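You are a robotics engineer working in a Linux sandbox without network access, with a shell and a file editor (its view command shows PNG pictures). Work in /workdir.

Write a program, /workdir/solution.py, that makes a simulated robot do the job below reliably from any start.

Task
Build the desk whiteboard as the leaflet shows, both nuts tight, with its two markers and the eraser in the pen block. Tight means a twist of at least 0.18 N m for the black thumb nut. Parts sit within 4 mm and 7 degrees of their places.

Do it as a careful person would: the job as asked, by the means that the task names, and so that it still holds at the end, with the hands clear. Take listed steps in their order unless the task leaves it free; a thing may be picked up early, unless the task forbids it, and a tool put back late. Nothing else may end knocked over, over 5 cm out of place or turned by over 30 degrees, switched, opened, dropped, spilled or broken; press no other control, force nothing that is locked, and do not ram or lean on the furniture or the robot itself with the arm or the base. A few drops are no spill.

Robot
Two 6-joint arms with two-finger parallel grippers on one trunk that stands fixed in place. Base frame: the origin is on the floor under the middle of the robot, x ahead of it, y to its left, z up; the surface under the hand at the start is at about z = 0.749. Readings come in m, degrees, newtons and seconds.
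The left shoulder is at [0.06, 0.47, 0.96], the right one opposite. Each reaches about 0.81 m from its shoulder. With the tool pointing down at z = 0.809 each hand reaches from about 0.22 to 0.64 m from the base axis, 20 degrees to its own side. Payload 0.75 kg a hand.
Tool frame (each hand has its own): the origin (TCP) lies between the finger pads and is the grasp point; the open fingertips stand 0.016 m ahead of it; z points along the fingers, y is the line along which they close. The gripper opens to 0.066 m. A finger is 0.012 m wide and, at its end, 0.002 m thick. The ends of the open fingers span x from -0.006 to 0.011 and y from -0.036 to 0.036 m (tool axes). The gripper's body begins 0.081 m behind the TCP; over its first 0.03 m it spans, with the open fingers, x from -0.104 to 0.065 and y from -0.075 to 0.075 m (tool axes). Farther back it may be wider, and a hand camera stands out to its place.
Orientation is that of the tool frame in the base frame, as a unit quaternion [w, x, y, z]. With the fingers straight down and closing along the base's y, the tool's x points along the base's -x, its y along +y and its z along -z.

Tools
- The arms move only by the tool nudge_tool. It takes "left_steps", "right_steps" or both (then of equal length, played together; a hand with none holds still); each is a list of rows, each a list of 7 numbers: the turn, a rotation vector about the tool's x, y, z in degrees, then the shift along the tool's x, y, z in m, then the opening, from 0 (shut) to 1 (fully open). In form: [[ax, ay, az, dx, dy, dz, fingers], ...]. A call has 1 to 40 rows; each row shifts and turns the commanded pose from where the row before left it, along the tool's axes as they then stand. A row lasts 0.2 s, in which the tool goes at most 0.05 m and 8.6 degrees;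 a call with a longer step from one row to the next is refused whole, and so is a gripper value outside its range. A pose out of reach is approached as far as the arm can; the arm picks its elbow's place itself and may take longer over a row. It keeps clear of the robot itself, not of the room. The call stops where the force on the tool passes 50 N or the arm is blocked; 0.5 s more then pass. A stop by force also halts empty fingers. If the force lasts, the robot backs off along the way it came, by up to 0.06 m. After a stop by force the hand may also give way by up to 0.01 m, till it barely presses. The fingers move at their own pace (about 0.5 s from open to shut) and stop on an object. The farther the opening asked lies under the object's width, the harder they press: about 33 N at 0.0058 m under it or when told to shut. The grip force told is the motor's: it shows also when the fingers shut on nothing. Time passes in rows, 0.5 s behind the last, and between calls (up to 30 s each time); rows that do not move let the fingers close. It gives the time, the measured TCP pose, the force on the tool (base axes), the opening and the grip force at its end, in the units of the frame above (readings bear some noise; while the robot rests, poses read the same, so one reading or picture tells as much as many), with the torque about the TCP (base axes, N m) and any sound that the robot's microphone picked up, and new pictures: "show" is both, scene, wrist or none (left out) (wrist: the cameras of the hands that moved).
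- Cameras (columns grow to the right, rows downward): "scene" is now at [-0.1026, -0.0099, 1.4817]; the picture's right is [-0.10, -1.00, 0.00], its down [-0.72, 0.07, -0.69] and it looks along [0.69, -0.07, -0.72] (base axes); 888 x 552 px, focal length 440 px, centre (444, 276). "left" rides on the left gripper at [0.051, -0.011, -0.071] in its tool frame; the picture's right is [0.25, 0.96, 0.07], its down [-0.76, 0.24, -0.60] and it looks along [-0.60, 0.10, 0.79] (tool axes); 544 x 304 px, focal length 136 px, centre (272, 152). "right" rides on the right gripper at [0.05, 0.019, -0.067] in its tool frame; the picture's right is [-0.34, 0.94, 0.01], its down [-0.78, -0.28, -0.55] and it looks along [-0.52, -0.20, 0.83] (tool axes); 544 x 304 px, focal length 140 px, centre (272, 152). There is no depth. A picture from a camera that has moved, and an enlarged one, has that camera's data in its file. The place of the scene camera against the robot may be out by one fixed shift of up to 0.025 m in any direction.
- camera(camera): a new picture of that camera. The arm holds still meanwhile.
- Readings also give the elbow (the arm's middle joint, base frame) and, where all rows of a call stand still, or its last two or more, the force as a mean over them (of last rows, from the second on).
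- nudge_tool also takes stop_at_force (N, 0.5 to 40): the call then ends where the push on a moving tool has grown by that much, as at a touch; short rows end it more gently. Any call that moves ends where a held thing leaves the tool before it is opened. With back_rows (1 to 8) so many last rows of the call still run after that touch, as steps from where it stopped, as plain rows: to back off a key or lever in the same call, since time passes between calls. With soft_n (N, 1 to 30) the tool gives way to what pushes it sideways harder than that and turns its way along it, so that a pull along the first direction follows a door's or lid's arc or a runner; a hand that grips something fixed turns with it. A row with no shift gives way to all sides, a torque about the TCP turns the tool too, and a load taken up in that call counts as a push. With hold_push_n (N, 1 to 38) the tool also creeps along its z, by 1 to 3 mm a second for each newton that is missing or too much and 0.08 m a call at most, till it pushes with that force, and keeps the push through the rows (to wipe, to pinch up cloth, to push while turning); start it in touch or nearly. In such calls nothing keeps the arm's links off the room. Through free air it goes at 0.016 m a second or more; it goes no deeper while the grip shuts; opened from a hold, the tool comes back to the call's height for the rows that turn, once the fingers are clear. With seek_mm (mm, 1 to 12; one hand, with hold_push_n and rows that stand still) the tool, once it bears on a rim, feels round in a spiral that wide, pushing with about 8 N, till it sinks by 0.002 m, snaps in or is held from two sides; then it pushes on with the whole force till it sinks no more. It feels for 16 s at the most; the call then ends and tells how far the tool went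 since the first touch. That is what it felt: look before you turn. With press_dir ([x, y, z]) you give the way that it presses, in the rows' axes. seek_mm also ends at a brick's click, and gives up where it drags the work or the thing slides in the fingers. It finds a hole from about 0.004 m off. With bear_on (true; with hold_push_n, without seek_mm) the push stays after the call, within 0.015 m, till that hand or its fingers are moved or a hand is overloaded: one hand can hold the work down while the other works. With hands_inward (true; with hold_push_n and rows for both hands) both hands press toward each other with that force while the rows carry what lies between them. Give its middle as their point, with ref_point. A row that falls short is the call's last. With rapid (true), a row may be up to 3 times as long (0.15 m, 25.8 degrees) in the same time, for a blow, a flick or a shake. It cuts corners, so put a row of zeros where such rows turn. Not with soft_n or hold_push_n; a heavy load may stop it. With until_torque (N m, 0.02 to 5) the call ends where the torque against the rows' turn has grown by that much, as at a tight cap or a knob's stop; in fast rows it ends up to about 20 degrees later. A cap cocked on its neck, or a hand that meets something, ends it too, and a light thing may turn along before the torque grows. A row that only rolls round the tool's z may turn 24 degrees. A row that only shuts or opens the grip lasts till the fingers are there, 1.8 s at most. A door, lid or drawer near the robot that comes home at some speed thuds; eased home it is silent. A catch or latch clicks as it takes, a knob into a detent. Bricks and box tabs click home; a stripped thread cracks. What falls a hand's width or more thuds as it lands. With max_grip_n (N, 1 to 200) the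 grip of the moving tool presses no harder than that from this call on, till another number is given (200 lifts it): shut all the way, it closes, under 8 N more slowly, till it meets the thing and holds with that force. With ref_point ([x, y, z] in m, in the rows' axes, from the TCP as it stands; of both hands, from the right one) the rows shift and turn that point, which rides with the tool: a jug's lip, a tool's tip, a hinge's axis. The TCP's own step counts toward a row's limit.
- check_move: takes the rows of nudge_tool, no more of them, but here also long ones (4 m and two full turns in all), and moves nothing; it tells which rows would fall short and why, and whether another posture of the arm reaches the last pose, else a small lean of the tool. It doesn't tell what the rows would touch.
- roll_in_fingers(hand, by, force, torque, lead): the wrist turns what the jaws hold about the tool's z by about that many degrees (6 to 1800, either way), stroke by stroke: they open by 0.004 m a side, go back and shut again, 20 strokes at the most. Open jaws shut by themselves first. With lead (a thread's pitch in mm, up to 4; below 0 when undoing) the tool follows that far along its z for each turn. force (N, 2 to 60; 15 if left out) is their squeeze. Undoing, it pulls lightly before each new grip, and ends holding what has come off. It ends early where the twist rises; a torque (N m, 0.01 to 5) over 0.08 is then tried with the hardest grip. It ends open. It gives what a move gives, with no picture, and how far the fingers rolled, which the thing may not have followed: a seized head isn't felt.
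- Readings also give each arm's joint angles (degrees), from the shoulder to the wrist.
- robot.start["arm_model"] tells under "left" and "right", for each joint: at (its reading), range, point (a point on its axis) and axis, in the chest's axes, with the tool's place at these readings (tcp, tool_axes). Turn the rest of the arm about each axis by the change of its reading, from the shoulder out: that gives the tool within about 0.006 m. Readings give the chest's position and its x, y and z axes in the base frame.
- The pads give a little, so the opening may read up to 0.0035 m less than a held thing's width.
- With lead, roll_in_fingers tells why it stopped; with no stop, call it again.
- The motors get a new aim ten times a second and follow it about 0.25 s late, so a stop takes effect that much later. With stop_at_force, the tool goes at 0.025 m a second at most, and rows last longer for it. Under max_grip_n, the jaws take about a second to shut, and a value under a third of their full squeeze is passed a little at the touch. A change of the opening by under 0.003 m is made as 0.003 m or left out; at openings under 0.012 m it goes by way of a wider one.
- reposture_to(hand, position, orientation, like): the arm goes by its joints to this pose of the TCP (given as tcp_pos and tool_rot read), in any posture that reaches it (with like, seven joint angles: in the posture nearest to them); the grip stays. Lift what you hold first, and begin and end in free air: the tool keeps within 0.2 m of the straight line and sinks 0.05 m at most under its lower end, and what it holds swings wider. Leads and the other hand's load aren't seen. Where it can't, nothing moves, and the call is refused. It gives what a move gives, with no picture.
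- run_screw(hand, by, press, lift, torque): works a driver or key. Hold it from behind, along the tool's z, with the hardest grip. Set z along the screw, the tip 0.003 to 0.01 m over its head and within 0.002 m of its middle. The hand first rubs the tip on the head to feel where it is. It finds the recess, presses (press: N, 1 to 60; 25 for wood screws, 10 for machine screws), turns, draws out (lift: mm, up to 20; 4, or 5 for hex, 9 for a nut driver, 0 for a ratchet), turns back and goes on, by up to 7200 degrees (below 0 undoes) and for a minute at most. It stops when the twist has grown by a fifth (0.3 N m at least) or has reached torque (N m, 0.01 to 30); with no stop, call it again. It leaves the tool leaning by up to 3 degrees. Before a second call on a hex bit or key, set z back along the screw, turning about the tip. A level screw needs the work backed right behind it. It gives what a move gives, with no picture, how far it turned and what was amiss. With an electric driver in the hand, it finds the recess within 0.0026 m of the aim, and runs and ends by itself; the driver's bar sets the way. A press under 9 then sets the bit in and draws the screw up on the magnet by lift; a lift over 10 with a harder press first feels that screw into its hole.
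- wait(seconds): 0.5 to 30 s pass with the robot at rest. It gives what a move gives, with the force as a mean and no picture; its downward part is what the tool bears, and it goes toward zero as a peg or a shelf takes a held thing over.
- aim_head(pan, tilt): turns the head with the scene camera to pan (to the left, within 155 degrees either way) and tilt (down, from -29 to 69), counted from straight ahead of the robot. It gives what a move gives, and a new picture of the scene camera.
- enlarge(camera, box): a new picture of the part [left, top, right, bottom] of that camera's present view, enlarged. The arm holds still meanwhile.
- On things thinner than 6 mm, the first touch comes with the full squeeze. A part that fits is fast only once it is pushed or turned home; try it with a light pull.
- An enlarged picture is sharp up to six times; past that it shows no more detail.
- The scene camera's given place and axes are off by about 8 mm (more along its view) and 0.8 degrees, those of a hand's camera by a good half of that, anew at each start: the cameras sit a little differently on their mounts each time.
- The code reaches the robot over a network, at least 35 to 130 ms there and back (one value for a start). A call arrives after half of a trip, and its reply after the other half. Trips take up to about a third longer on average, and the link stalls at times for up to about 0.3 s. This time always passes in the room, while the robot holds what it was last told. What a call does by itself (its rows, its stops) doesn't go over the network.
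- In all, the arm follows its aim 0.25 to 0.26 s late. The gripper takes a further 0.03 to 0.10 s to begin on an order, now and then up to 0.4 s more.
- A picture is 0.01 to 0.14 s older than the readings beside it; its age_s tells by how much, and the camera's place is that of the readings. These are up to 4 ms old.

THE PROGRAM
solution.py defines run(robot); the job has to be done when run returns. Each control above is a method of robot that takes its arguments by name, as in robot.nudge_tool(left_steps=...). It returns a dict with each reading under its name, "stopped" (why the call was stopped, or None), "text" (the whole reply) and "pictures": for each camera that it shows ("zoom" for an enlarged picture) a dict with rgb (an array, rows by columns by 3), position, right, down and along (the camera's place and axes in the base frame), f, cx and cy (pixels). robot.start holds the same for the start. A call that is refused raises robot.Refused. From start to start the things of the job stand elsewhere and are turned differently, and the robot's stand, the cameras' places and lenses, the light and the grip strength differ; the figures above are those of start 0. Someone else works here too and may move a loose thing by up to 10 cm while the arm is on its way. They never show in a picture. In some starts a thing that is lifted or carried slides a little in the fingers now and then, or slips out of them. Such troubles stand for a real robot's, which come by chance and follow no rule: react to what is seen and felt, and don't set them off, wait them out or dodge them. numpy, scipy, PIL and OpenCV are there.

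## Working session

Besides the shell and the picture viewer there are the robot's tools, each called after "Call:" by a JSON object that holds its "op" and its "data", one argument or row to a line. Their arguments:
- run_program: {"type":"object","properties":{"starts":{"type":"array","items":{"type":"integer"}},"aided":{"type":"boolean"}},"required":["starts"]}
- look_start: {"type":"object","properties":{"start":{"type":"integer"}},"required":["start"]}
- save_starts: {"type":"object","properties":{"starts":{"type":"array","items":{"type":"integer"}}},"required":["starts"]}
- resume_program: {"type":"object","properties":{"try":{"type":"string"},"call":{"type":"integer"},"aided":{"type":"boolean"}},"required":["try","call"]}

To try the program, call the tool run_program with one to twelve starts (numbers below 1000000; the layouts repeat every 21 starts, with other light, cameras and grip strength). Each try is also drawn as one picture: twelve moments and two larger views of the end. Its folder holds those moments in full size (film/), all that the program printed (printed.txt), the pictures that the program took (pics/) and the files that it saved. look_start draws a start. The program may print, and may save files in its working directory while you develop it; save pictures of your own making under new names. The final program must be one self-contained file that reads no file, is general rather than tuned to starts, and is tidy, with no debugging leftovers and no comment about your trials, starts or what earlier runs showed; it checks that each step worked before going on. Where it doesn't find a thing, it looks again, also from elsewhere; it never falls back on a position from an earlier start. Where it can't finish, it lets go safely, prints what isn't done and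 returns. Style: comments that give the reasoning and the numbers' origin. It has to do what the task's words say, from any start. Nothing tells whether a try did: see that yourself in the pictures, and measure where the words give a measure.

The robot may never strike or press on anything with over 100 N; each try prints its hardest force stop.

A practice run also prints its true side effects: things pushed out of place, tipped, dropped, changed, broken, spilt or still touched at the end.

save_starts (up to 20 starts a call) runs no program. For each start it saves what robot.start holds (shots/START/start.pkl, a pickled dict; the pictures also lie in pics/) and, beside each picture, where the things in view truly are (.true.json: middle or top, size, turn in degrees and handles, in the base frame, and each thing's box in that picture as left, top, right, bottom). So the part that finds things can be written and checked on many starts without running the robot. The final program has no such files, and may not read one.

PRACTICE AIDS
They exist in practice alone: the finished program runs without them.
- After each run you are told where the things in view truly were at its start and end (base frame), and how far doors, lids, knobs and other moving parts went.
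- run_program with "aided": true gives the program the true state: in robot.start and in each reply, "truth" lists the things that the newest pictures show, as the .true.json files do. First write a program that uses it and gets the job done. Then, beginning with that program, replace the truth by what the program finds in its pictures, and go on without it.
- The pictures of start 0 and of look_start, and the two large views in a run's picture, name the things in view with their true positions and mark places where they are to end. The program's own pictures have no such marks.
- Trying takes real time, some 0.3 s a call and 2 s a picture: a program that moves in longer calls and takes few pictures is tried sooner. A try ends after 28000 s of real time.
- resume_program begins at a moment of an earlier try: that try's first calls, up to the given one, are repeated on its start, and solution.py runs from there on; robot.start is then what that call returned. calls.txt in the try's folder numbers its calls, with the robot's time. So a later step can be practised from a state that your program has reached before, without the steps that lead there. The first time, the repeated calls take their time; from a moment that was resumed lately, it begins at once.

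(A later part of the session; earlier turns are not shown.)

View /workdir/v/leaf.png

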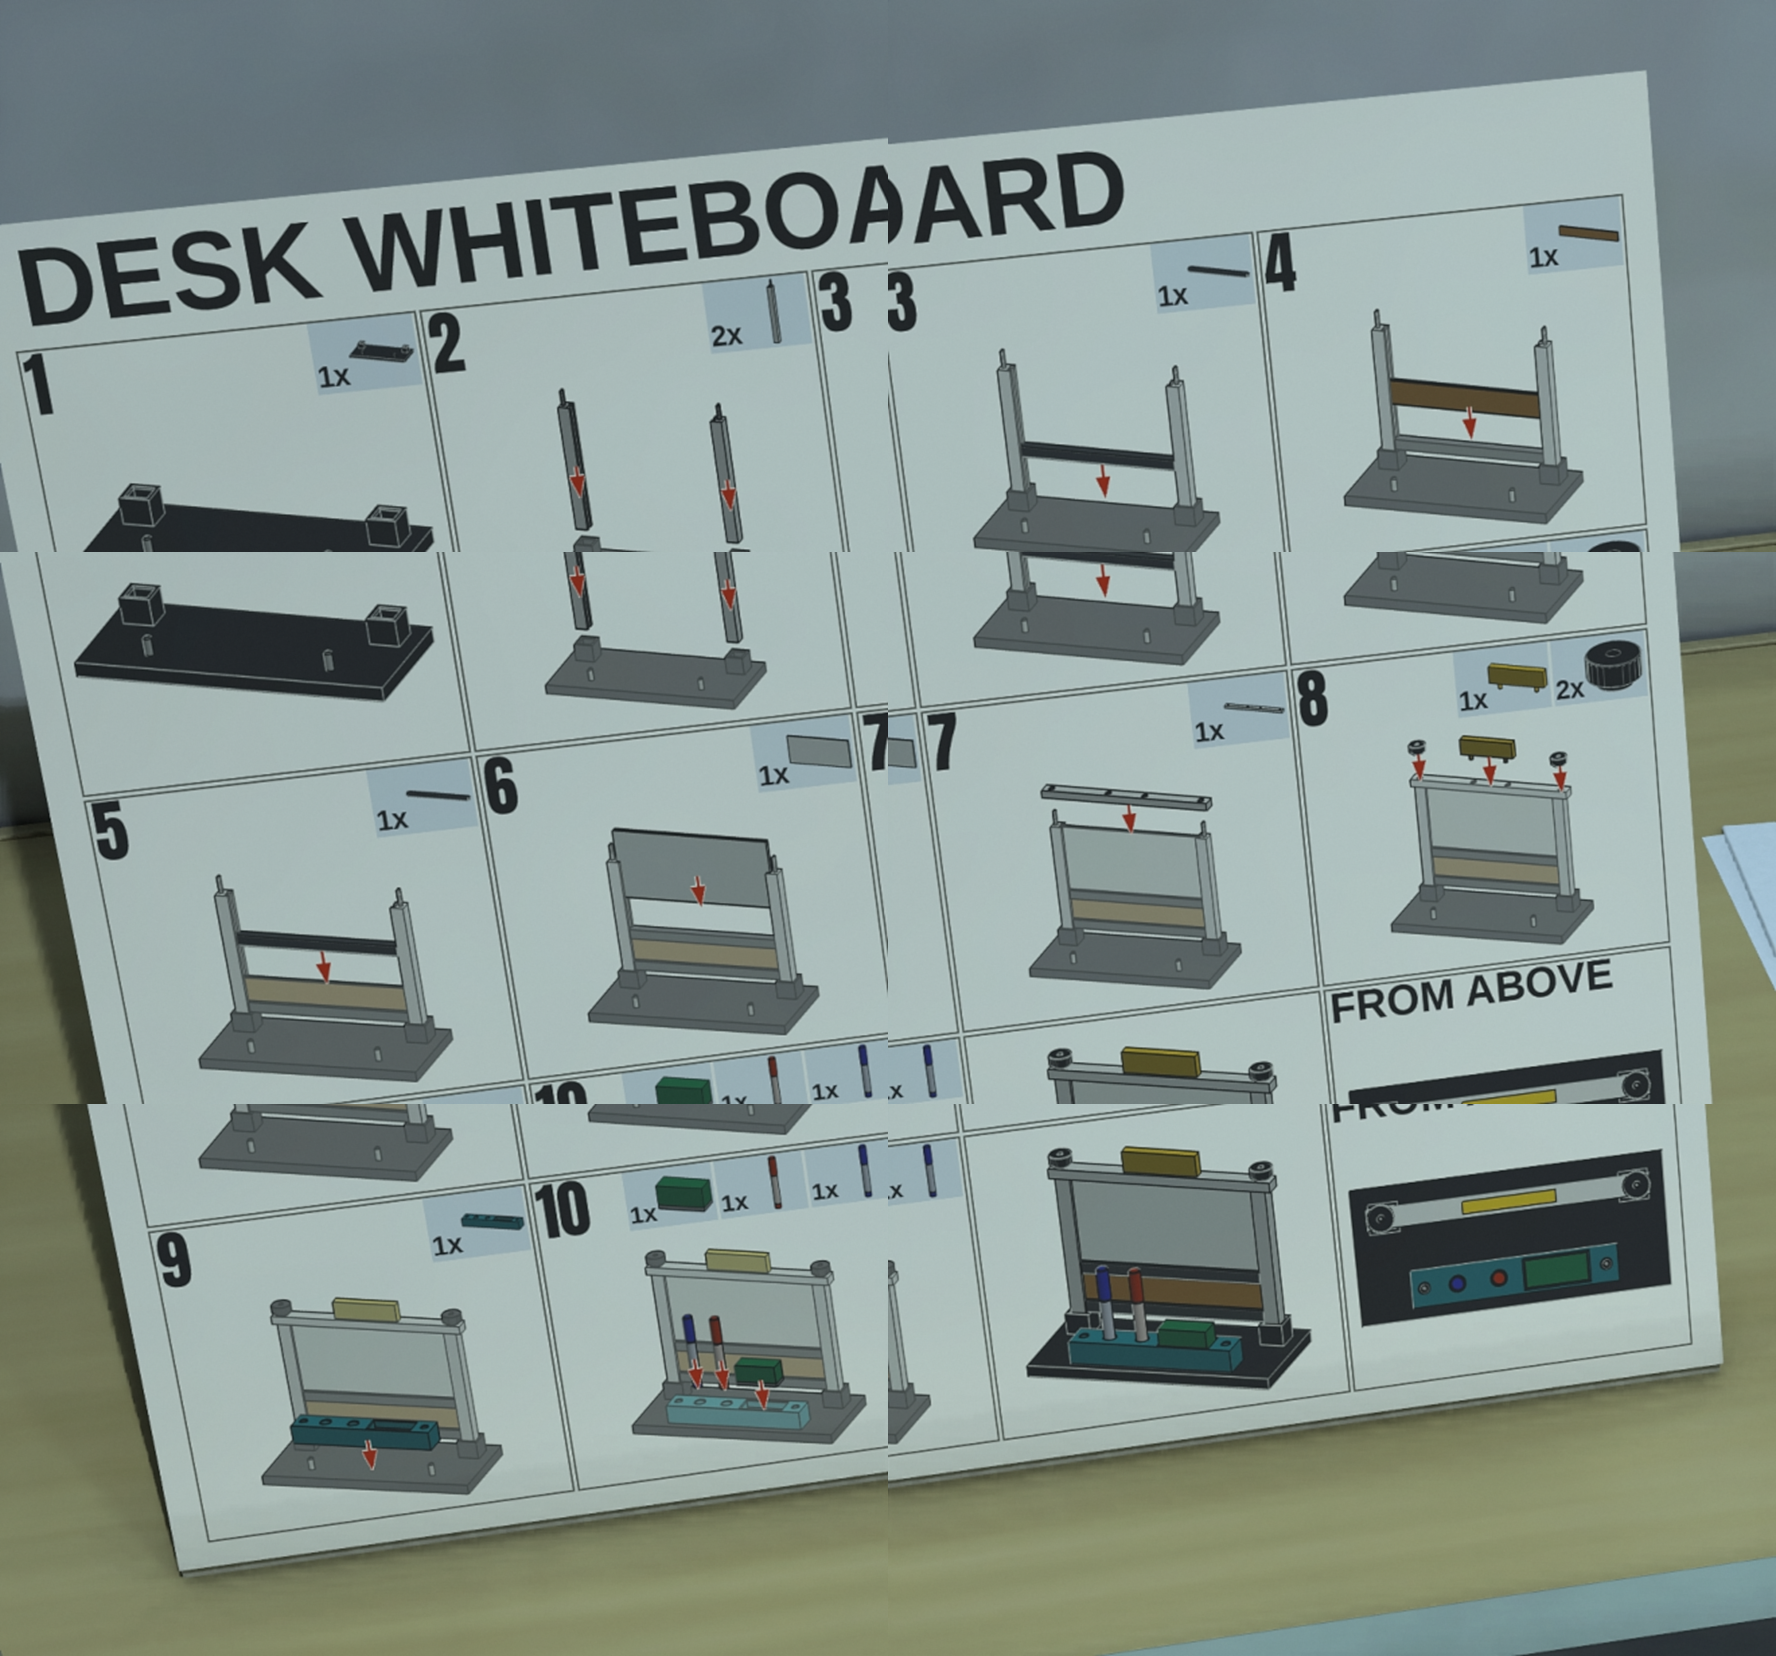

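View /workdir/v/parts.png

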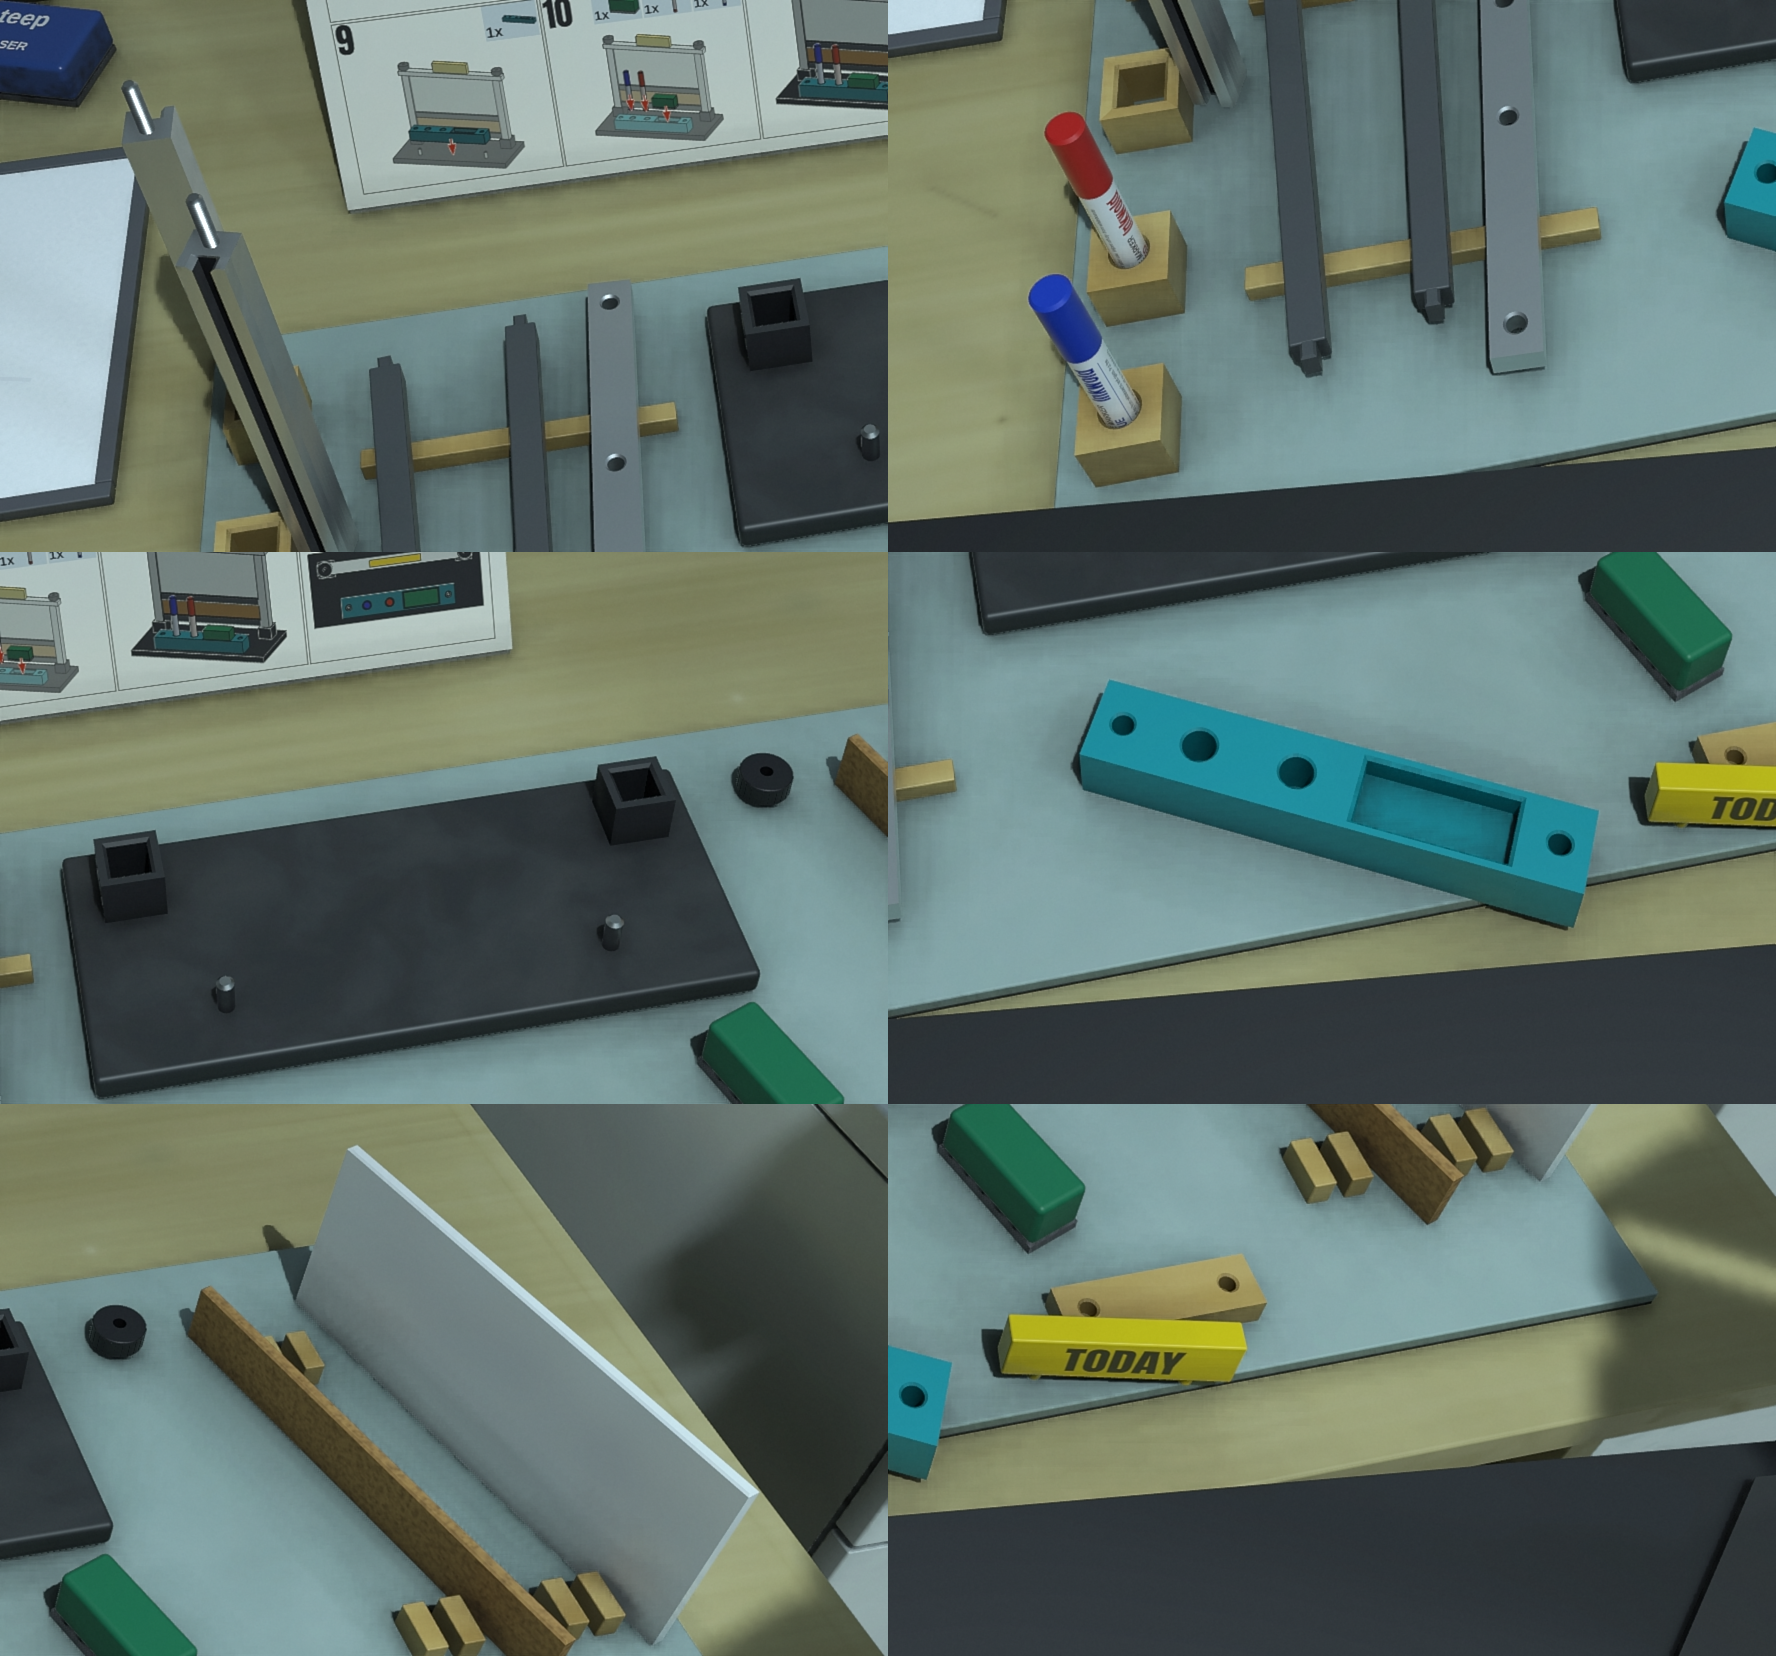

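Call:
{"op": "save_starts", "data": {
  "starts": [20,21,22,34]
}}

```text
start 20: the simulator could not run this start; take another
shots/21: start.pkl, pics/000_scene.true.json, pics/000_right.true.json, pics/000_left.true.json
shots/22: start.pkl, pics/000_scene.true.json, pics/000_right.true.json, pics/000_left.true.json
shots/34: start.pkl, pics/000_scene.true.json, pics/000_right.true.json, pics/000_left.true.json
```

```bash
cd /workdir; python3 - <<'E'
import json,glob,numpy as np,os
for s in sorted(int(x) for x in os.listdir('shots')):
    T=[]
    for c in('scene','left','right'):
        try: d=json.load(open(f'shots/{s}/pics/000_{c}.true.json'))
        except: continue
        for t in d['things']:
            if not any(t['name']==u['name'] and t['centre']==u['centre'] for u in T): T.append(t)
    if not T: continue
    g=lambda n:[t for t in T if n in t['name']]
    f=g('foot')[0];b=g('framing')[0]
    a=np.radians(f['yaw']+90);R=np.array([[np.cos(a),np.sin(a)],[-np.sin(a),np.cos(a)]])
    sc=b['size'][0]/0.76
    def rel(t): 
        p=R@(np.array(t['centre'][:2])-f['centre'][:2])*1000/sc
        return f"({p[0]:.0f},{p[1]:.0f},{(t['centre'][2]-f['foot_top_z'][0])*1000:.0f}|{(t['yaw']-f['yaw']-90+180)%360-180:.0f}{'/T%d'%t['tilt'] if t['tilt'] else ''})"
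    print(s,f"foot {f['centre'][:2]} yaw{f['yaw']+90:.0f} z{f['foot_top_z'][0]} s{sc:.3f} brd",*map(rel,g('framing')),'post',*map(rel,g('post')),'blk',*map(rel,g('pen block')),'\n      sign',*map(rel,g('sign')),'er',*map(rel,g('green eraser')),'nut',*map(rel,g('nut')),'cork',*map(rel,g('cork')),'pan',*map(rel,g('panel')))
E
```

```text
0 foot [0.453, -0.091] yaw6 z0.758 s0.989 brd (-60,-1,9|-90) post (39,350,108|-180) (-32,322,108|-17) blk (-175,23,14|-118) 
      sign (-211,-142,18|77) er (-120,-133,16|-160) nut (54,-196,7|-39) cork (-59,-270,17|-163) pan (-48,-330,52|-164)
1 foot [0.564, -0.015] yaw-1 z0.751 s0.939 brd (-60,0,9|-90) post (14,358,103|178) (-39,351,103|-180) blk (-172,20,14|101) 
      sign (4,-407,9|23) er (29,-213,15|120) nut (-110,-63,7|76) (-100,50,7|-39) cork (-61,-269,17|-180) pan (-73,-334,50|18)
2 foot [0.5, -0.04] yaw1 z0.755 s0.958 brd (-61,0,10|-90) post (12,349,105|-173) (-47,324,105|178) blk (-192,58,14|-71) 
      sign (-196,-122,13|-2/T24) er (-146,-365,16|-175) nut (-125,-121,8|68) (8,-214,8|-32) cork (-59,-270,17|-180) pan (-59,-335,51|159)
3 foot [0.494, 0.03] yaw-2 z0.758 s0.993 brd (-60,1,9|-90) post (40,350,108|-180) (-40,350,108|-89) blk (-160,62,13|-67) 
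      sign (-192,-100,17|-132) er (13,-372,15|-3) nut (-238,-218,3|90/T90) (81,-172,7|177) cork (-69,-262,17|-156) pan (-61,-335,52|-180)
4 foot [0.463, 0.11] yaw6 z0.757 s0.925 brd (-60,-0,9|-90) post (37,323,101|-98) (-41,350,101|-93) blk (-160,6,13|86) 
      sign (-104,-215,16|-88) er (-233,-297,12|-148/T12) nut (-237,-49,-2|-67) (33,-201,7|81) cork (-59,-271,16|-180) pan (-58,-335,48|167)
5 foot [0.531, -0.009] yaw-4 z0.751 s0.991 brd (-61,-1,9|-90) post (37,350,108|-180) (-43,349,108|178) blk (-220,36,14|-91) 
      sign (9,-291,18|179) er (-123,-132,16|-27) nut (-36,-224,7|13) (-109,95,7|134) cork (-52,-271,17|-160) pan (-57,-336,52|-180)
6 foot [0.524, 0.1] yaw5 z0.75 s0.987 brd (-60,0,10|-90) post (40,351,108|-176) (-40,350,108|86) blk (-173,45,14|84) 
      sign (94,-288,6|-57/T90) er (-23,-209,16|41) nut (-184,-86,8|-72) (-94,-105,8|48) cork (-60,-269,17|-180) pan (-60,-335,52|-180)
7 foot [0.567, 0.027] yaw4 z0.749 s0.954 brd (-60,-0,9|-90) post (37,321,104|103) (-38,349,104|-180) blk (-195,10,13|107) 
      sign (-188,-170,21|90) er (118,-228,12|-44/T12) nut (-91,-214,7|98) (-150,-164,7|173) cork (-54,-253,17|179) pan (-61,-335,50|19)
8 foot [0.437, -0.164] yaw-6 z0.757 s0.999 brd (-60,-0,9|-90) post (38,350,109|-180) (-42,350,109|-180) blk (-160,25,14|90) 
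      sign (-114,56,18|-80) er (-122,-224,16|-37) nut (89,-107,7|144) (-112,-70,7|-10) cork (-58,-270,17|-180) pan (-58,-335,52|-180)
9 foot [0.489, -0.06] yaw5 z0.753 s0.991 brd (-60,0,9|-90) post (40,350,108|93) (-40,350,108|-180) blk (-115,-13,13|-92) 
      sign er (-218,-58,15|66) nut (-172,-86,7|-125) (99,-166,7|39) cork (-42,-264,17|-165) pan (-60,-334,52|-180)
10 foot [0.496, 0.004] yaw-6 z0.761 s0.945 brd (-61,-1,9|-90) post (39,350,103|-3) (-68,346,103|-163) blk (-171,25,13|80) 
      sign (-147,-151,17|-120) er (-238,-265,7|96) nut (-99,-38,7|-179) (-239,-86,-1|176) cork (-60,-270,17|-180) pan (-43,-330,50|-163)
11 foot [0.514, -0.025] yaw4 z0.752 s0.988 brd (-60,-1,10|-90) post (38,349,108|-3) (-43,349,108|-180) blk (-95,-22,14|-90) 
      sign (-133,53,18|90) er (-184,-30,16|178) nut (-200,-303,8|-136) (111,-206,1|135/T17) cork (-59,-271,17|-180) pan (-58,-336,52|0)
12 foot [0.459, -0.057] yaw6 z0.764 s0.946 brd (-60,-0,9|-90) post (41,350,103|-90) (-39,349,103|-2) blk (-234,63,11|-100/T11) 
      sign (-139,17,17|70) er (-99,-406,11|54/T10) nut (-109,-76,7|-13) (-99,-178,7|13) cork (-60,-270,16|0) pan (-61,-335,49|160)
14 foot [0.554, -0.069] yaw4 z0.754 s0.954 brd (-60,-0,9|-90) post (42,349,104|-91) (-38,349,104|-180) blk (-168,1,13|-75) 
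      sign (-188,-170,21|90) er (57,-217,15|-170) nut (-43,-409,-2|-145) cork (-70,-291,16|177) pan (-61,-335,50|-180)
15 foot [0.535, 0.065] yaw5 z0.752 s0.953 brd (-60,-0,10|-90) post (43,349,105|-90) (-62,360,105|-174) blk (-170,53,14|-83) 
      sign (-154,-231,18|-159) er (-127,-166,16|25) nut (-28,-307,8|76) (-105,112,8|78) cork (-62,-270,17|-180) pan (-62,-335,50|-180)
16 foot [0.49, 0.102] yaw6 z0.759 s0.946 brd (-60,-0,9|-90) post (8,357,103|-88) (-42,350,103|-180) blk (-210,33,13|114) 
      sign (-154,-206,17|-72) er (-66,-233,15|-164) nut (-170,-363,7|-92) cork (-58,-270,16|-180) pan (-58,-335,49|1)
17 foot [0.537, -0.086] yaw0 z0.751 s0.943 brd (-60,0,9|-90) post (40,350,103|-180) (-40,350,103|-1) blk (-152,39,13|-91) 
      sign (-92,-208,17|160) er (87,-301,15|82) nut (107,-130,2|-63/T45) cork (-81,-265,16|166) pan (-60,-335,49|-180)
18 foot [0.485, -0.013] yaw6 z0.751 s0.971 brd (-60,-1,9|-90) post (38,350,106|92) (-69,348,106|176) blk (-117,50,13|-92) 
      sign (-241,11,0|-101/T101) er (-218,-316,15|-172) nut (114,-161,-2|-13) cork (-59,-270,17|-180) pan (-59,-335,51|-180)
19 foot [0.564, -0.113] yaw-6 z0.761 s0.980 brd (-61,1,9|-90) post (40,351,107|0) (-40,351,107|-1) blk (-174,35,14|-110) 
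      sign (-99,-297,18|174) er (-112,-373,16|-125) nut (-161,-89,7|178) cork (-61,-269,17|-180) pan (-61,-335,51|-180)
21 foot [0.453, -0.091] yaw6 z0.758 s0.989 brd (-60,-1,9|-90) post (39,350,108|-180) (-32,322,108|-17) blk (-175,23,14|-118) 
      sign (-211,-142,18|77) er (-120,-133,16|-160) nut (54,-196,7|-39) cork (-59,-270,17|-163) pan (-48,-330,52|-164)
22 foot [0.564, -0.015] yaw-1 z0.751 s0.939 brd (-60,0,9|-90) post (14,358,103|178) (-39,351,103|-180) blk (-172,20,14|101) 
      sign (4,-407,9|23) er (29,-213,15|120) nut (-110,-63,7|76) (-100,50,7|-39) cork (-61,-269,17|-180) pan (-73,-334,50|18)
34 foot [0.535, -0.046] yaw7 z0.766 s0.989 brd (-60,0,9|-90) post (42,350,108|-177) (-38,351,108|-89) blk (-174,43,14|-107) 
      sign (-216,-104,6|-150/T90) er (-93,-189,16|-167) nut (86,-168,7|69) cork (-61,-270,17|-180) pan (-61,-335,52|-180)
```

```bash
mkdir -p /workdir/src /workdir/exp; cd /workdir; cat > exp/e1.py <<'E'
import numpy as np, pickle, time
from scipy.spatial.transform import Rotation as Rot
def quatR(q): return Rot.from_quat([q[1],q[2],q[3],q[0]]).as_matrix()
LOG=[]
def run(robot):
    s=robot.start
    def call(name,**k):
        t0=time.time()
        try: r=getattr(robot,name)(**k)
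        except robot.Refused as e:
            print('refused',name,e); return None
        LOG.append((name,k,{a:b for a,b in r.items() if a!='pictures'},time.time()-t0))
        return r
    def show(tag,r):
        print(tag,r['t'],r['left_tcp_pos'],r['left_tool_rot'],r['left_ft_force'],r['left_ft_torque'],r['left_joint angles'],r['stopped'])
    Z=[0,0,0,0,0,0,1]
    show('start',s)
    r=call('nudge_tool',left_steps=[[0,0,0,0,0.01,-0.005,1]]*10); show('go',r); print(r['text'])
    for i in range(3): r=call('nudge_tool',left_steps=[Z]); show('zero',r)
    r=call('wait',seconds=5); show('wait',r)
    for ax in range(6):
        st=0.5 if ax<3 else 0.002
        for sg in (1,-1,-1,1):
            for i in range(5):
                row=list(Z); row[ax]=sg*st
                r=call('nudge_tool',left_steps=[row]); show(f'ax{ax} {sg}',r)
    print(call('check_move',left_steps=[[0,0,0,-0.5,0,0,1]])['text'])
    r=call('reposture_to',hand='left',position=[0.4,0.2,1.1],orientation=[0,0,1,0]); show('rep',r); print(r['text'])
    r=call('nudge_tool',left_steps=[Z]); show('zero',r)
    t0=time.time(); r=call('camera',camera='left'); print(r['text'],time.time()-t0)
    t0=time.time(); r=call('enlarge',camera='left',box=[200,100,300,160]); print(r['text'],time.time()-t0,r['pictures']['zoom']['rgb'].shape)
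    t0=time.time(); a=np.random.rand(1000,1000); np.linalg.svd(a); print('svd',time.time()-t0)
    import os,sys; print(os.cpu_count(),os.getcwd(),sys.version,os.path.exists('/workdir/src'))
    pickle.dump((s,LOG),open('log.pkl','wb'))
E
cp exp/e1.py solution.py
```

```text
(no output)
```

Call:
{"op": "run_program", "data": {
  "starts": [0]
}}

```text
start 0: the program ran to its end; ended at 102 s after 130 calls; force stops 0; side effects: none; picture: runs/005_start0/film.png
truly, at the start (base frame, m): grooved post middle [0.455, 0.257, 0.866], turned -174.0 degrees; grooved post middle [0.388, 0.223, 0.866], turned -11.0 degrees; cross rail middle [0.363, 0.188, 0.775], turned -170.0 degrees; cork strip middle [0.423, -0.363, 0.775], turned -157.0 degrees; cross rail middle [0.381, 0.136, 0.775], turned -174.0 degrees; white panel middle [0.44, -0.421, 0.81], turned -158.0 degrees; top bar middle [0.379, 0.1, 0.774], turned -177.0 degrees; yellow sign middle [0.26, -0.253, 0.776], turned 83.0 degrees; pen block middle [0.278, -0.087, 0.772], turned -112.0 degrees; slim blue marker middle [0.234, 0.233, 0.817], turned 133.0 degrees; slim red marker middle [0.298, 0.24, 0.817], turned 20.0 degrees; green eraser middle [0.349, -0.234, 0.774], turned -154.0 degrees; black thumb nut middle [0.526, -0.278, 0.765], turned -33.0 degrees; framing board middle [0.394, -0.098, 0.767], turned -84.0 degrees; memo board foot middle [0.453, -0.091, 0.779], turned -84.0 degrees; whiteboard leaflet middle [0.715, 0.045, 0.882], turned -84.0 degrees
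truly, at the end (base frame, m): grooved post middle [0.455, 0.257, 0.866], turned -174.0 degrees; grooved post middle [0.388, 0.223, 0.866], turned -11.0 degrees; cross rail middle [0.363, 0.188, 0.775], turned -170.0 degrees; cork strip middle [0.423, -0.363, 0.775], turned -157.0 degrees; cross rail middle [0.381, 0.136, 0.775], turned -174.0 degrees; white panel middle [0.44, -0.421, 0.81], turned -158.0 degrees; top bar middle [0.379, 0.1, 0.774], turned -177.0 degrees; yellow sign middle [0.26, -0.253, 0.776], turned 83.0 degrees; pen block middle [0.278, -0.087, 0.772], turned -112.0 degrees; slim blue marker middle [0.234, 0.233, 0.817], turned 133.0 degrees; slim red marker middle [0.298, 0.24, 0.817], turned 20.0 degrees; green eraser middle [0.349, -0.234, 0.774], turned -154.0 degrees; black thumb nut middle [0.526, -0.278, 0.765], turned -33.0 degrees; framing board middle [0.394, -0.098, 0.767], turned -84.0 degrees; memo board foot middle [0.453, -0.091, 0.779], turned -84.0 degrees; whiteboard leaflet middle [0.715, 0.045, 0.882], turned -84.0 degrees
, -5.0] [-0.11, -0.24, 0.0] [45.8, 10.8, 0.0, 70.6, 0.0, 99.9, 45.6] None
ax5 -1 95.6 [0.3431, 0.1784, 1.0902] [-0.009, 0.002, 1.0, 0.009] [-1.8, 2.3, -5.4] [-0.1, -0.26, 0.01] [45.8, 10.9, 0.0, 70.2, 0.0, 100.4, 45.6] None
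ax5 -1 96.3 [0.343, 0.1786, 1.092] [-0.009, 0.002, 1.0, 0.009] [-1.8, 1.9, -5.0] [-0.13, -0.22, 0.02] [45.8, 10.9, 0.0, 69.9, 0.0, 100.7, 45.6] None
ax5 1 97.1 [0.3433, 0.179, 1.0921] [-0.009, 0.002, 1.0, 0.009] [1.0, -0.6, -0.6] [0.2, 0.06, 0.02] [45.7, 10.9, 0.0, 69.9, 0.0, 100.7, 45.5] None
ax5 1 97.8 [0.3445, 0.1779, 1.0918] [-0.006, 0.002, 1.0, 0.006] [8.1, -6.9, 4.7] [0.2, 0.07, 0.04] [45.7, 10.8, 0.0, 69.9, 0.0, 100.3, 45.5] None
ax5 1 98.5 [0.3445, 0.1781, 1.0901] [-0.006, 0.002, 1.0, 0.006] [7.3, -6.8, 5.5] [0.24, 0.09, 0.05] [45.7, 10.8, 0.0, 70.2, 0.0, 100.0, 45.5] None
ax5 1 99.3 [0.3446, 0.178, 1.0882] [-0.006, 0.002, 1.0, 0.007] [6.9, -6.8, 5.4] [0.19, 0.13, 0.05] [45.7, 10.8, 0.0, 70.7, 0.0, 99.6, 45.5] None
ax5 1 100.0 [0.3444, 0.178, 1.0845] [-0.008, 0.002, 1.0, 0.008] [8.8, -9.2, 6.1] [0.23, 0.1, 0.03] [45.7, 10.8, 0.0, 71.4, 0.0, 99.1, 45.5] None
left hand would fall short: row 1 (row 1: the arm is stretched; short by 0.37 m and 0.0 degrees; no clear posture reaches the last pose from here)
rep 101.0 [0.3996, 0.2014, 1.0938] [-0.006, -0.001, 1.0, 0.004] [-9.5, 7.5, -7.6] [-0.08, -0.18, 0.06] [38.3, 16.6, 0.0, 61.3, 0.0, 103.0, 38.4] None
t: 101.0
left_tcp_pos: [0.3996, 0.2014, 1.0938]
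left_tool_rot: [-0.006, -0.001, 1.0, 0.004]
left_ft_force: [-9.5, 7.5, -7.6]
left_ft_torque: [-0.08, -0.18, 0.06]
left_finger_gap: 0.066
left_grip_force: 0.1
left_joint angles: [38.3, 16.6, 0.0, 61.3, 0.0, 103.0, 38.4]
left_elbow: [0.1719, 0.382, 1.2312]
right_tcp_pos: [0.3053, -0.1759, 1.1198]
right_tool_rot: [-0.006, -0.003, 1.0, -0.005]
right_ft_force: [2.0, 2.6, 3.4]
right_ft_torque: [-0.18, 0.07, -0.04]
right_finger_gap: 0.066
right_grip_force: 0.1
right_joint angles: [50.1, 6.8, 0.0, 70.1, 0.2, 104.2, 49.8]
right_elbow: [0.121, -0.398, 1.251]
chest position: [-0.0001, -0.0001, 0.9601]
chest axes: [[1.0, 0.0, 0.0], [0.0, 1.0, 0.0], [0.0, 0.0, 1.0]]
head pan, tilt: [-5.4, 46.2]
zero 101.8 [0.3996, 0.2014, 1.0938] [-0.006, -0.001, 1.0, 0.004] [-8.8, 7.9, -6.2] [-0.06, -0.24, 0.04] [38.3, 16.6, 0.0, 61.3, 0.0, 103.0, 38.4] None
taken 0.38925671577453613
5.07 times; it has an f, cx and cy of its own 0.32642197608947754 (304, 544, 3)
svd 0.284442663192749
2 /workdir/runs/005_start0 3.13.15 (main, Aug  5 2026, 12:25:43) [GCC 15.3.0] True
```

```bash
cd /workdir; d=$(ls -d runs/*|tail -1); echo $d; ls $d; sed -n '1,50p' $d/printed.txt | cut -c1-220; sed -n '88,108p' $d/printed.txt | cut -c1-220; tail -32 $d/printed.txt | cut -c1-400
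```

```text
runs/005_start0
calls.txt
film
film.png
log.pkl
pics
printed.txt
solution.py
start 0.0 [0.3431, 0.0792, 1.0358] [-0.005, 0.003, 1.0, 0.006] [0.1, -0.1, 0.0] [-0.07, -0.05, -0.06] [54.0, 26.6, 0.0, 56.9, 0.1, 97.4, 53.7] None
go 2.6 [0.3453, 0.1748, 1.0818] [-0.006, 0.002, 1.0, 0.006] [10.3, -10.9, 4.6] [-0.12, -0.16, 0.01] [45.9, 11.1, 0.0, 71.4, 0.1, 98.4, 45.7] None
t: 2.6
left_tcp_pos: [0.3453, 0.1748, 1.0818]
left_tool_rot: [-0.006, 0.002, 1.0, 0.006]
left_ft_force: [10.3, -10.9, 4.6]
left_ft_torque: [-0.12, -0.16, 0.01]
left_finger_gap: 0.066
left_grip_force: 0.1
left_joint angles: [45.9, 11.1, 0.0, 71.4, 0.1, 98.4, 45.7]
left_elbow: [0.1408, 0.386, 1.2431]
right_tcp_pos: [0.3054, -0.1759, 1.1199]
right_tool_rot: [-0.006, -0.003, 1.0, -0.005]
right_ft_force: [2.0, 3.0, 3.8]
right_ft_torque: [-0.21, 0.09, -0.03]
right_finger_gap: 0.066
right_grip_force: 0.0
right_joint angles: [50.1, 6.8, 0.0, 70.0, 0.2, 104.2, 49.8]
right_elbow: [0.121, -0.398, 1.251]
left joints allow a turn about the tool's z of: [220.0, -130.0]
chest position: [-0.0001, -0.0001, 0.9601]
chest axes: [[1.0, 0.0, 0.0], [0.0, 1.0, 0.0], [0.0, 0.0, 1.0]]
head pan, tilt: [-5.4, 46.2]
zero 3.3 [0.3452, 0.1749, 1.0815] [-0.007, 0.002, 1.0, 0.006] [8.8, -10.3, 4.1] [-0.19, -0.17, -0.01] [45.9, 11.1, 0.0, 71.5, 0.1, 98.4, 45.7] None
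zero 4.0 [0.3452, 0.1749, 1.0815] [-0.007, 0.002, 1.0, 0.006] [9.2, -10.1, 3.2] [-0.16, -0.14, 0.02] [45.9, 11.1, 0.0, 71.5, 0.1, 98.4, 45.7] None
zero 4.8 [0.3452, 0.175, 1.0815] [-0.007, 0.002, 1.0, 0.006] [10.0, -10.6, 4.2] [-0.17, -0.13, 0.05] [45.9, 11.1, 0.0, 71.5, 0.1, 98.4, 45.7] None
wait 10.3 [0.3452, 0.175, 1.0815] [-0.007, 0.002, 1.0, 0.006] [9.7, -10.4, 3.9] [-0.18, -0.15, 0.01] [45.9, 11.1, 0.0, 71.5, 0.1, 98.4, 45.7] None
ax0 1 11.1 [0.345, 0.1772, 1.082] [-0.009, 0.001, 1.0, 0.004] [10.0, -9.8, 5.5] [0.22, 0.03, 0.04] [45.6, 10.8, 0.0, 71.9, 0.4, 98.4, 45.5] None
ax0 1 11.8 [0.3449, 0.1772, 1.082] [-0.009, 0.001, 1.0, 0.004] [11.3, -10.4, 4.7] [0.24, 0.04, 0.04] [45.6, 10.8, 0.0, 71.9, 0.4, 98.4, 45.5] None
ax0 1 12.8 [0.3452, 0.1774, 1.082] [-0.008, 0.001, 1.0, -0.001] [9.4, -10.5, 5.7] [0.26, 0.1, 0.01] [45.4, 10.4, 0.0, 72.4, 0.8, 97.7, 45.3] None
ax0 1 13.5 [0.3447, 0.1778, 1.0824] [-0.011, 0.001, 1.0, -0.006] [6.1, -6.6, 0.4] [0.09, -0.07, 0.06] [45.0, 10.2, 0.0, 72.7, 1.5, 97.5, 45.1] None
ax0 1 14.2 [0.3435, 0.1781, 1.0831] [-0.01, 0.001, 1.0, -0.013] [9.4, -10.4, 5.4] [0.26, 0.05, 0.03] [44.9, 9.5, 0.0, 73.5, 1.9, 96.8, 45.0] None
ax0 -1 15.0 [0.3437, 0.1782, 1.083] [-0.01, 0.001, 1.0, -0.012] [7.9, -7.7, 3.5] [0.08, 0.2, 0.0] [44.9, 9.5, 0.0, 73.5, 1.8, 96.8, 45.0] None
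ax0 -1 15.7 [0.3437, 0.1801, 1.0837] [-0.01, 0.001, 1.0, -0.008] [-3.7, 3.6, -5.3] [-0.22, -0.06, -0.05] [44.9, 9.6, 0.0, 73.3, 1.5, 97.4, 45.0] None
ax0 -1 16.5 [0.3435, 0.1806, 1.0876] [-0.007, 0.001, 1.0, -0.005] [-6.4, 6.8, -6.1] [-0.25, -0.09, -0.02] [45.1, 9.6, 0.0, 72.5, 1.0, 98.1, 45.1] None
ax0 -1 17.3 [0.3425, 0.1808, 1.0876] [-0.005, 0.001, 1.0, -0.001] [-5.5, 6.5, -5.3] [-0.23, -0.08, -0.04] [45.4, 9.6, 0.0, 72.5, 0.5, 98.3, 45.4] None
ax0 -1 18.0 [0.3425, 0.1809, 1.0876] [-0.005, 0.001, 1.0, -0.001] [-6.1, 6.7, -6.0] [-0.27, -0.11, -0.03] [45.4, 9.6, 0.0, 72.5, 0.5, 98.3, 45.4] None
ax0 -1 18.8 [0.3429, 0.1811, 1.0888] [-0.004, 0.001, 1.0, 0.006] [-5.2, 4.8, -2.6] [-0.22, -0.06, -0.05] [45.7, 10.0, 0.0, 71.7, -0.1, 99.2, 45.5] None
ax0 -1 19.5 [0.3436, 0.1812, 1.0888] [-0.006, 0.0, 1.0, 0.011] [-8.5, 7.9, -6.4] [-0.24, -0.07, -0.04] [45.7, 10.4, 0.0, 71.1, -0.4, 99.9, 45.5] None
ax0 -1 20.3 [0.3432, 0.1807, 1.0885] [-0.003, 0.003, 1.0, 0.015] [-7.4, 8.3, -5.5] [-0.16, -0.18, -0.02] [46.0, 10.6, 0.0, 71.0, -0.9, 100.0, 45.5] None
ax0 -1 21.1 [0.3437, 0.1812, 1.0889] [-0.006, 0.003, 1.0, 0.02] [-8.5, 8.6, -5.9] [-0.27, -0.11, -0.06] [46.0, 11.0, 0.0, 70.3, -1.1, 100.9, 45.5] None
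ax0 -1 21.8 [0.3431, 0.1808, 1.0891] [-0.003, 0.003, 1.0, 0.025] [-8.2, 8.7, -6.4] [-0.24, -0.09, -0.07] [46.4, 11.1, 0.0, 70.1, -1.6, 101.1, 45.8] None
ax0 1 22.6 [0.3425, 0.18, 1.0891] [-0.005, 0.003, 1.0, 0.023] [-7.0, 7.8, -4.8] [0.02, -0.14, 0.02] [46.4, 11.1, 0.0, 70.1, -1.4, 101.1, 45.8] None
ax0 1 23.3 [0.3435, 0.1787, 1.0875] [-0.004, 0.003, 1.0, 0.018] [4.6, -6.0, 4.1] [0.25, 0.1, 0.04] [46.3, 11.1, 0.0, 70.4, -1.1, 100.4, 45.8] None
ax0 1 24.1 [0.3437, 0.1785, 1.0875] [-0.003, 0.003, 1.0, 0.018] [5.2, -7.4, 5.2] [0.26, 0.06, 0.0] [46.3, 11.1, 0.0, 70.4, -1.0, 100.3, 45.8] None
ax0 1 24.8 [0.3446, 0.1779, 1.0853] [-0.007, 0.002, 1.0, 0.011] [7.7, -8.2, 4.5] [0.25, 0.05, 0.03] [45.9, 11.1, 0.0, 70.8, -0.3, 99.6, 45.6] None
ax0 1 25.5 [0.3449, 0.1771, 1.0847] [-0.008, 0.002, 1.0, 0.009] [8.1, -9.3, 4.2] [0.3, 0.04, 0.05] [45.8, 11.1, 0.0, 71.0, 0.0, 99.3, 45.6] None
ax1 1 26.3 [0.3448, 0.1774, 1.0841] [-0.009, 0.002, 1.0, 0.009] [9.8, -9.8, 5.5] [0.28, 0.09, 0.01] [45.8, 11.1, 0.0, 71.1, 0.0, 99.3, 45.5] None
ax1 1 27.0 [0.3441, 0.1784, 1.0841] [-0.015, 0.002, 1.0, 0.006] [-0.1, -0.5, -3.5] [-0.08, -0.23, 0.0] [45.4, 11.1, 0.0, 71.1, 0.8, 99.6, 45.3] None
ax1 1 27.8 [0.3433, 0.1791, 1.0851] [-0.018, 0.001, 1.0, 0.007] [-4.4, 3.4, -4.9] [-0.08, -0.27, 0.05] [45.3, 11.1, 0.0, 70.9, 1.0, 100.1, 45.2] None
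ax3 1 56.2 [0.3432, 0.1797, 1.0881] [-0.004, -0.003, 1.0, 0.004] [4.3, -3.5, 4.0] [0.09, 0.26, -0.01] [45.7, 10.1, 0.0, 71.7, 0.0, 99.0, 46.0] None
ax3 1 57.0 [0.3422, 0.1796, 1.0851] [-0.006, -0.002, 1.0, 0.007] [7.0, -7.4, 5.1] [0.16, 0.14, 0.0] [45.8, 10.1, 0.0, 72.2, 0.0, 98.8, 46.0] None
ax3 1 57.7 [0.3409, 0.18, 1.0835] [-0.009, -0.001, 1.0, 0.009] [9.1, -9.2, 5.5] [0.21, 0.12, 0.07] [45.9, 10.1, 0.0, 72.6, 0.0, 98.8, 45.9] None
ax3 1 58.4 [0.3386, 0.179, 1.0831] [-0.009, 0.002, 1.0, 0.01] [10.8, -11.1, 5.9] [0.23, 0.12, 0.0] [46.2, 9.9, 0.0, 72.9, 0.0, 98.7, 46.0] None
ax3 1 59.2 [0.3366, 0.1793, 1.0829] [-0.009, 0.002, 1.0, 0.009] [10.2, -10.6, 4.8] [0.19, 0.11, 0.02] [46.4, 9.6, 0.0, 73.4, 0.0, 98.5, 46.2] None
ax3 -1 59.9 [0.3365, 0.1793, 1.0829] [-0.009, 0.002, 1.0, 0.009] [1.5, -2.1, -2.3] [-0.03, -0.18, 0.0] [46.5, 9.6, 0.0, 73.4, 0.0, 98.5, 46.2] None
ax3 -1 60.7 [0.337, 0.1794, 1.0834] [-0.008, 0.002, 1.0, 0.009] [-2.0, 2.3, -5.4] [-0.09, -0.21, 0.04] [46.4, 9.6, 0.0, 73.3, 0.0, 98.5, 46.1] None
ax3 -1 61.4 [0.3384, 0.1796, 1.0848] [-0.007, 0.002, 1.0, 0.007] [-4.2, 2.8, -5.6] [-0.15, -0.23, 0.04] [46.2, 9.6, 0.0, 73.0, 0.0, 98.5, 46.0] None
ax3 -1 62.1 [0.3397, 0.1795, 1.0878] [-0.004, 0.002, 1.0, 0.004] [-7.6, 7.5, -6.4] [-0.12, -0.22, 0.03] [46.1, 9.6, 0.0, 72.5, 0.0, 98.7, 45.8] None
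ax3 -1 62.9 [0.3415, 0.1798, 1.0886] [-0.003, 0.002, 1.0, 0.003] [-8.0, 6.4, -5.0] [-0.11, -0.19, 0.0] [45.9, 9.7, 0.0, 72.1, 0.0, 98.8, 45.6] None
ax3 -1 63.6 [0.3439, 0.1801, 1.0888] [-0.003, 0.002, 1.0, 0.003] [-8.7, 7.1, -6.3] [-0.1, -0.23, -0.01] [45.6, 10.1, 0.0, 71.6, 0.0, 99.0, 45.4] None
ax3 -1 64.4 [0.3455, 0.1797, 1.0892] [-0.003, 0.002, 1.0, 0.003] [-7.8, 7.6, -7.0] [-0.08, -0.24, 0.03] [45.5, 10.3, 0.0, 71.2, 0.0, 99.1, 45.2] None
ax3 -1 65.2 [0.3473, 0.1797, 1.0891] [-0.003, 0.002, 1.0, 0.003] [-8.4, 8.2, -7.0] [-0.11, -0.2, 0.02] [45.3, 10.7, 0.0, 70.7, 0.0, 99.3, 45.0] None
ax3 -1 65.9 [0.3498, 0.1796, 1.0892] [-0.003, 0.003, 1.0, 0.003] [-8.7, 7.4, -6.7] [-0.14, -0.23, 0.05] [45.1, 11.0, 0.0, 70.2, 0.0, 99.4, 44.7] None
ax3 -1 66.7 [0.3515, 0.18, 1.0896] [-0.003, 0.003, 1.0, 0.003] [-7.2, 6.3, -4.3] [0.01, -0.07, 0.06] [44.9, 11.2, 0.0, 69.9, 0.0, 99.5, 44.5] None
ax3 1 67.4 [0.352, 0.1806, 1.0894] [-0.003, 0.002, 1.0, 0.003] [-2.0, 2.0, 0.3] [0.15, 0.03, 0.01] [44.7, 11.2, 0.0, 69.9, 0.0, 99.5, 44.5] None
ax3 1 68.2 [0.3517, 0.1806, 1.0886] [-0.004, 0.002, 1.0, 0.004] [4.0, -3.7, 4.9] [0.24, 0.12, -0.02] [44.8, 11.2, 0.0, 70.1, 0.0, 99.4, 44.5] None
ax3 1 68.9 [0.3499, 0.1802, 1.0861] [-0.006, 0.003, 1.0, 0.006] [7.9, -5.7, 5.0] [0.23, 0.11, -0.04] [45.0, 11.2, 0.0, 70.6, 0.0, 99.3, 44.7] None
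ax3 1 69.6 [0.3482, 0.1794, 1.0836] [-0.008, 0.003, 1.0, 0.008] [10.0, -8.6, 4.5] [0.22, 0.12, 0.01] [45.2, 11.2, 0.0, 71.0, 0.0, 99.1, 44.9] None
ax3 1 70.4 [0.3464, 0.1798, 1.0827] [-0.009, 0.002, 1.0, 0.01] [10.0, -10.2, 4.3] [0.22, 0.13, 0.01] [45.4, 11.0, 0.0, 71.5, 0.0, 99.0, 45.1] None
ax4 1 71.1 [0.346, 0.1801, 1.083] [-0.009, 0.002, 1.0, 0.009] [9.7, -9.9, 4.7] [0.16, 0.07, -0.02] [45.4, 10.8, 0.0, 71.6, 0.0, 99.0, 45.1] None
ax5 1 97.1 [0.3433, 0.179, 1.0921] [-0.009, 0.002, 1.0, 0.009] [1.0, -0.6, -0.6] [0.2, 0.06, 0.02] [45.7, 10.9, 0.0, 69.9, 0.0, 100.7, 45.5] None
ax5 1 97.8 [0.3445, 0.1779, 1.0918] [-0.006, 0.002, 1.0, 0.006] [8.1, -6.9, 4.7] [0.2, 0.07, 0.04] [45.7, 10.8, 0.0, 69.9, 0.0, 100.3, 45.5] None
ax5 1 98.5 [0.3445, 0.1781, 1.0901] [-0.006, 0.002, 1.0, 0.006] [7.3, -6.8, 5.5] [0.24, 0.09, 0.05] [45.7, 10.8, 0.0, 70.2, 0.0, 100.0, 45.5] None
ax5 1 99.3 [0.3446, 0.178, 1.0882] [-0.006, 0.002, 1.0, 0.007] [6.9, -6.8, 5.4] [0.19, 0.13, 0.05] [45.7, 10.8, 0.0, 70.7, 0.0, 99.6, 45.5] None
ax5 1 100.0 [0.3444, 0.178, 1.0845] [-0.008, 0.002, 1.0, 0.008] [8.8, -9.2, 6.1] [0.23, 0.1, 0.03] [45.7, 10.8, 0.0, 71.4, 0.0, 99.1, 45.5] None
left hand would fall short: row 1 (row 1: the arm is stretched; short by 0.37 m and 0.0 degrees; no clear posture reaches the last pose from here)
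rep 101.0 [0.3996, 0.2014, 1.0938] [-0.006, -0.001, 1.0, 0.004] [-9.5, 7.5, -7.6] [-0.08, -0.18, 0.06] [38.3, 16.6, 0.0, 61.3, 0.0, 103.0, 38.4] None
t: 101.0
left_tcp_pos: [0.3996, 0.2014, 1.0938]
left_tool_rot: [-0.006, -0.001, 1.0, 0.004]
left_ft_force: [-9.5, 7.5, -7.6]
left_ft_torque: [-0.08, -0.18, 0.06]
left_finger_gap: 0.066
left_grip_force: 0.1
left_joint angles: [38.3, 16.6, 0.0, 61.3, 0.0, 103.0, 38.4]
left_elbow: [0.1719, 0.382, 1.2312]
right_tcp_pos: [0.3053, -0.1759, 1.1198]
right_tool_rot: [-0.006, -0.003, 1.0, -0.005]
right_ft_force: [2.0, 2.6, 3.4]
right_ft_torque: [-0.18, 0.07, -0.04]
right_finger_gap: 0.066
right_grip_force: 0.1
right_joint angles: [50.1, 6.8, 0.0, 70.1, 0.2, 104.2, 49.8]
right_elbow: [0.121, -0.398, 1.251]
chest position: [-0.0001, -0.0001, 0.9601]
chest axes: [[1.0, 0.0, 0.0], [0.0, 1.0, 0.0], [0.0, 0.0, 1.0]]
head pan, tilt: [-5.4, 46.2]
zero 101.8 [0.3996, 0.2014, 1.0938] [-0.006, -0.001, 1.0, 0.004] [-8.8, 7.9, -6.2] [-0.06, -0.24, 0.04] [38.3, 16.6, 0.0, 61.3, 0.0, 103.0, 38.4] None
taken 0.38925671577453613
5.07 times; it has an f, cx and cy of its own 0.32642197608947754 (304, 544, 3)
svd 0.284442663192749
2 /workdir/runs/005_start0 3.13.15 (main, Aug  5 2026, 12:25:43) [GCC 15.3.0] True
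```

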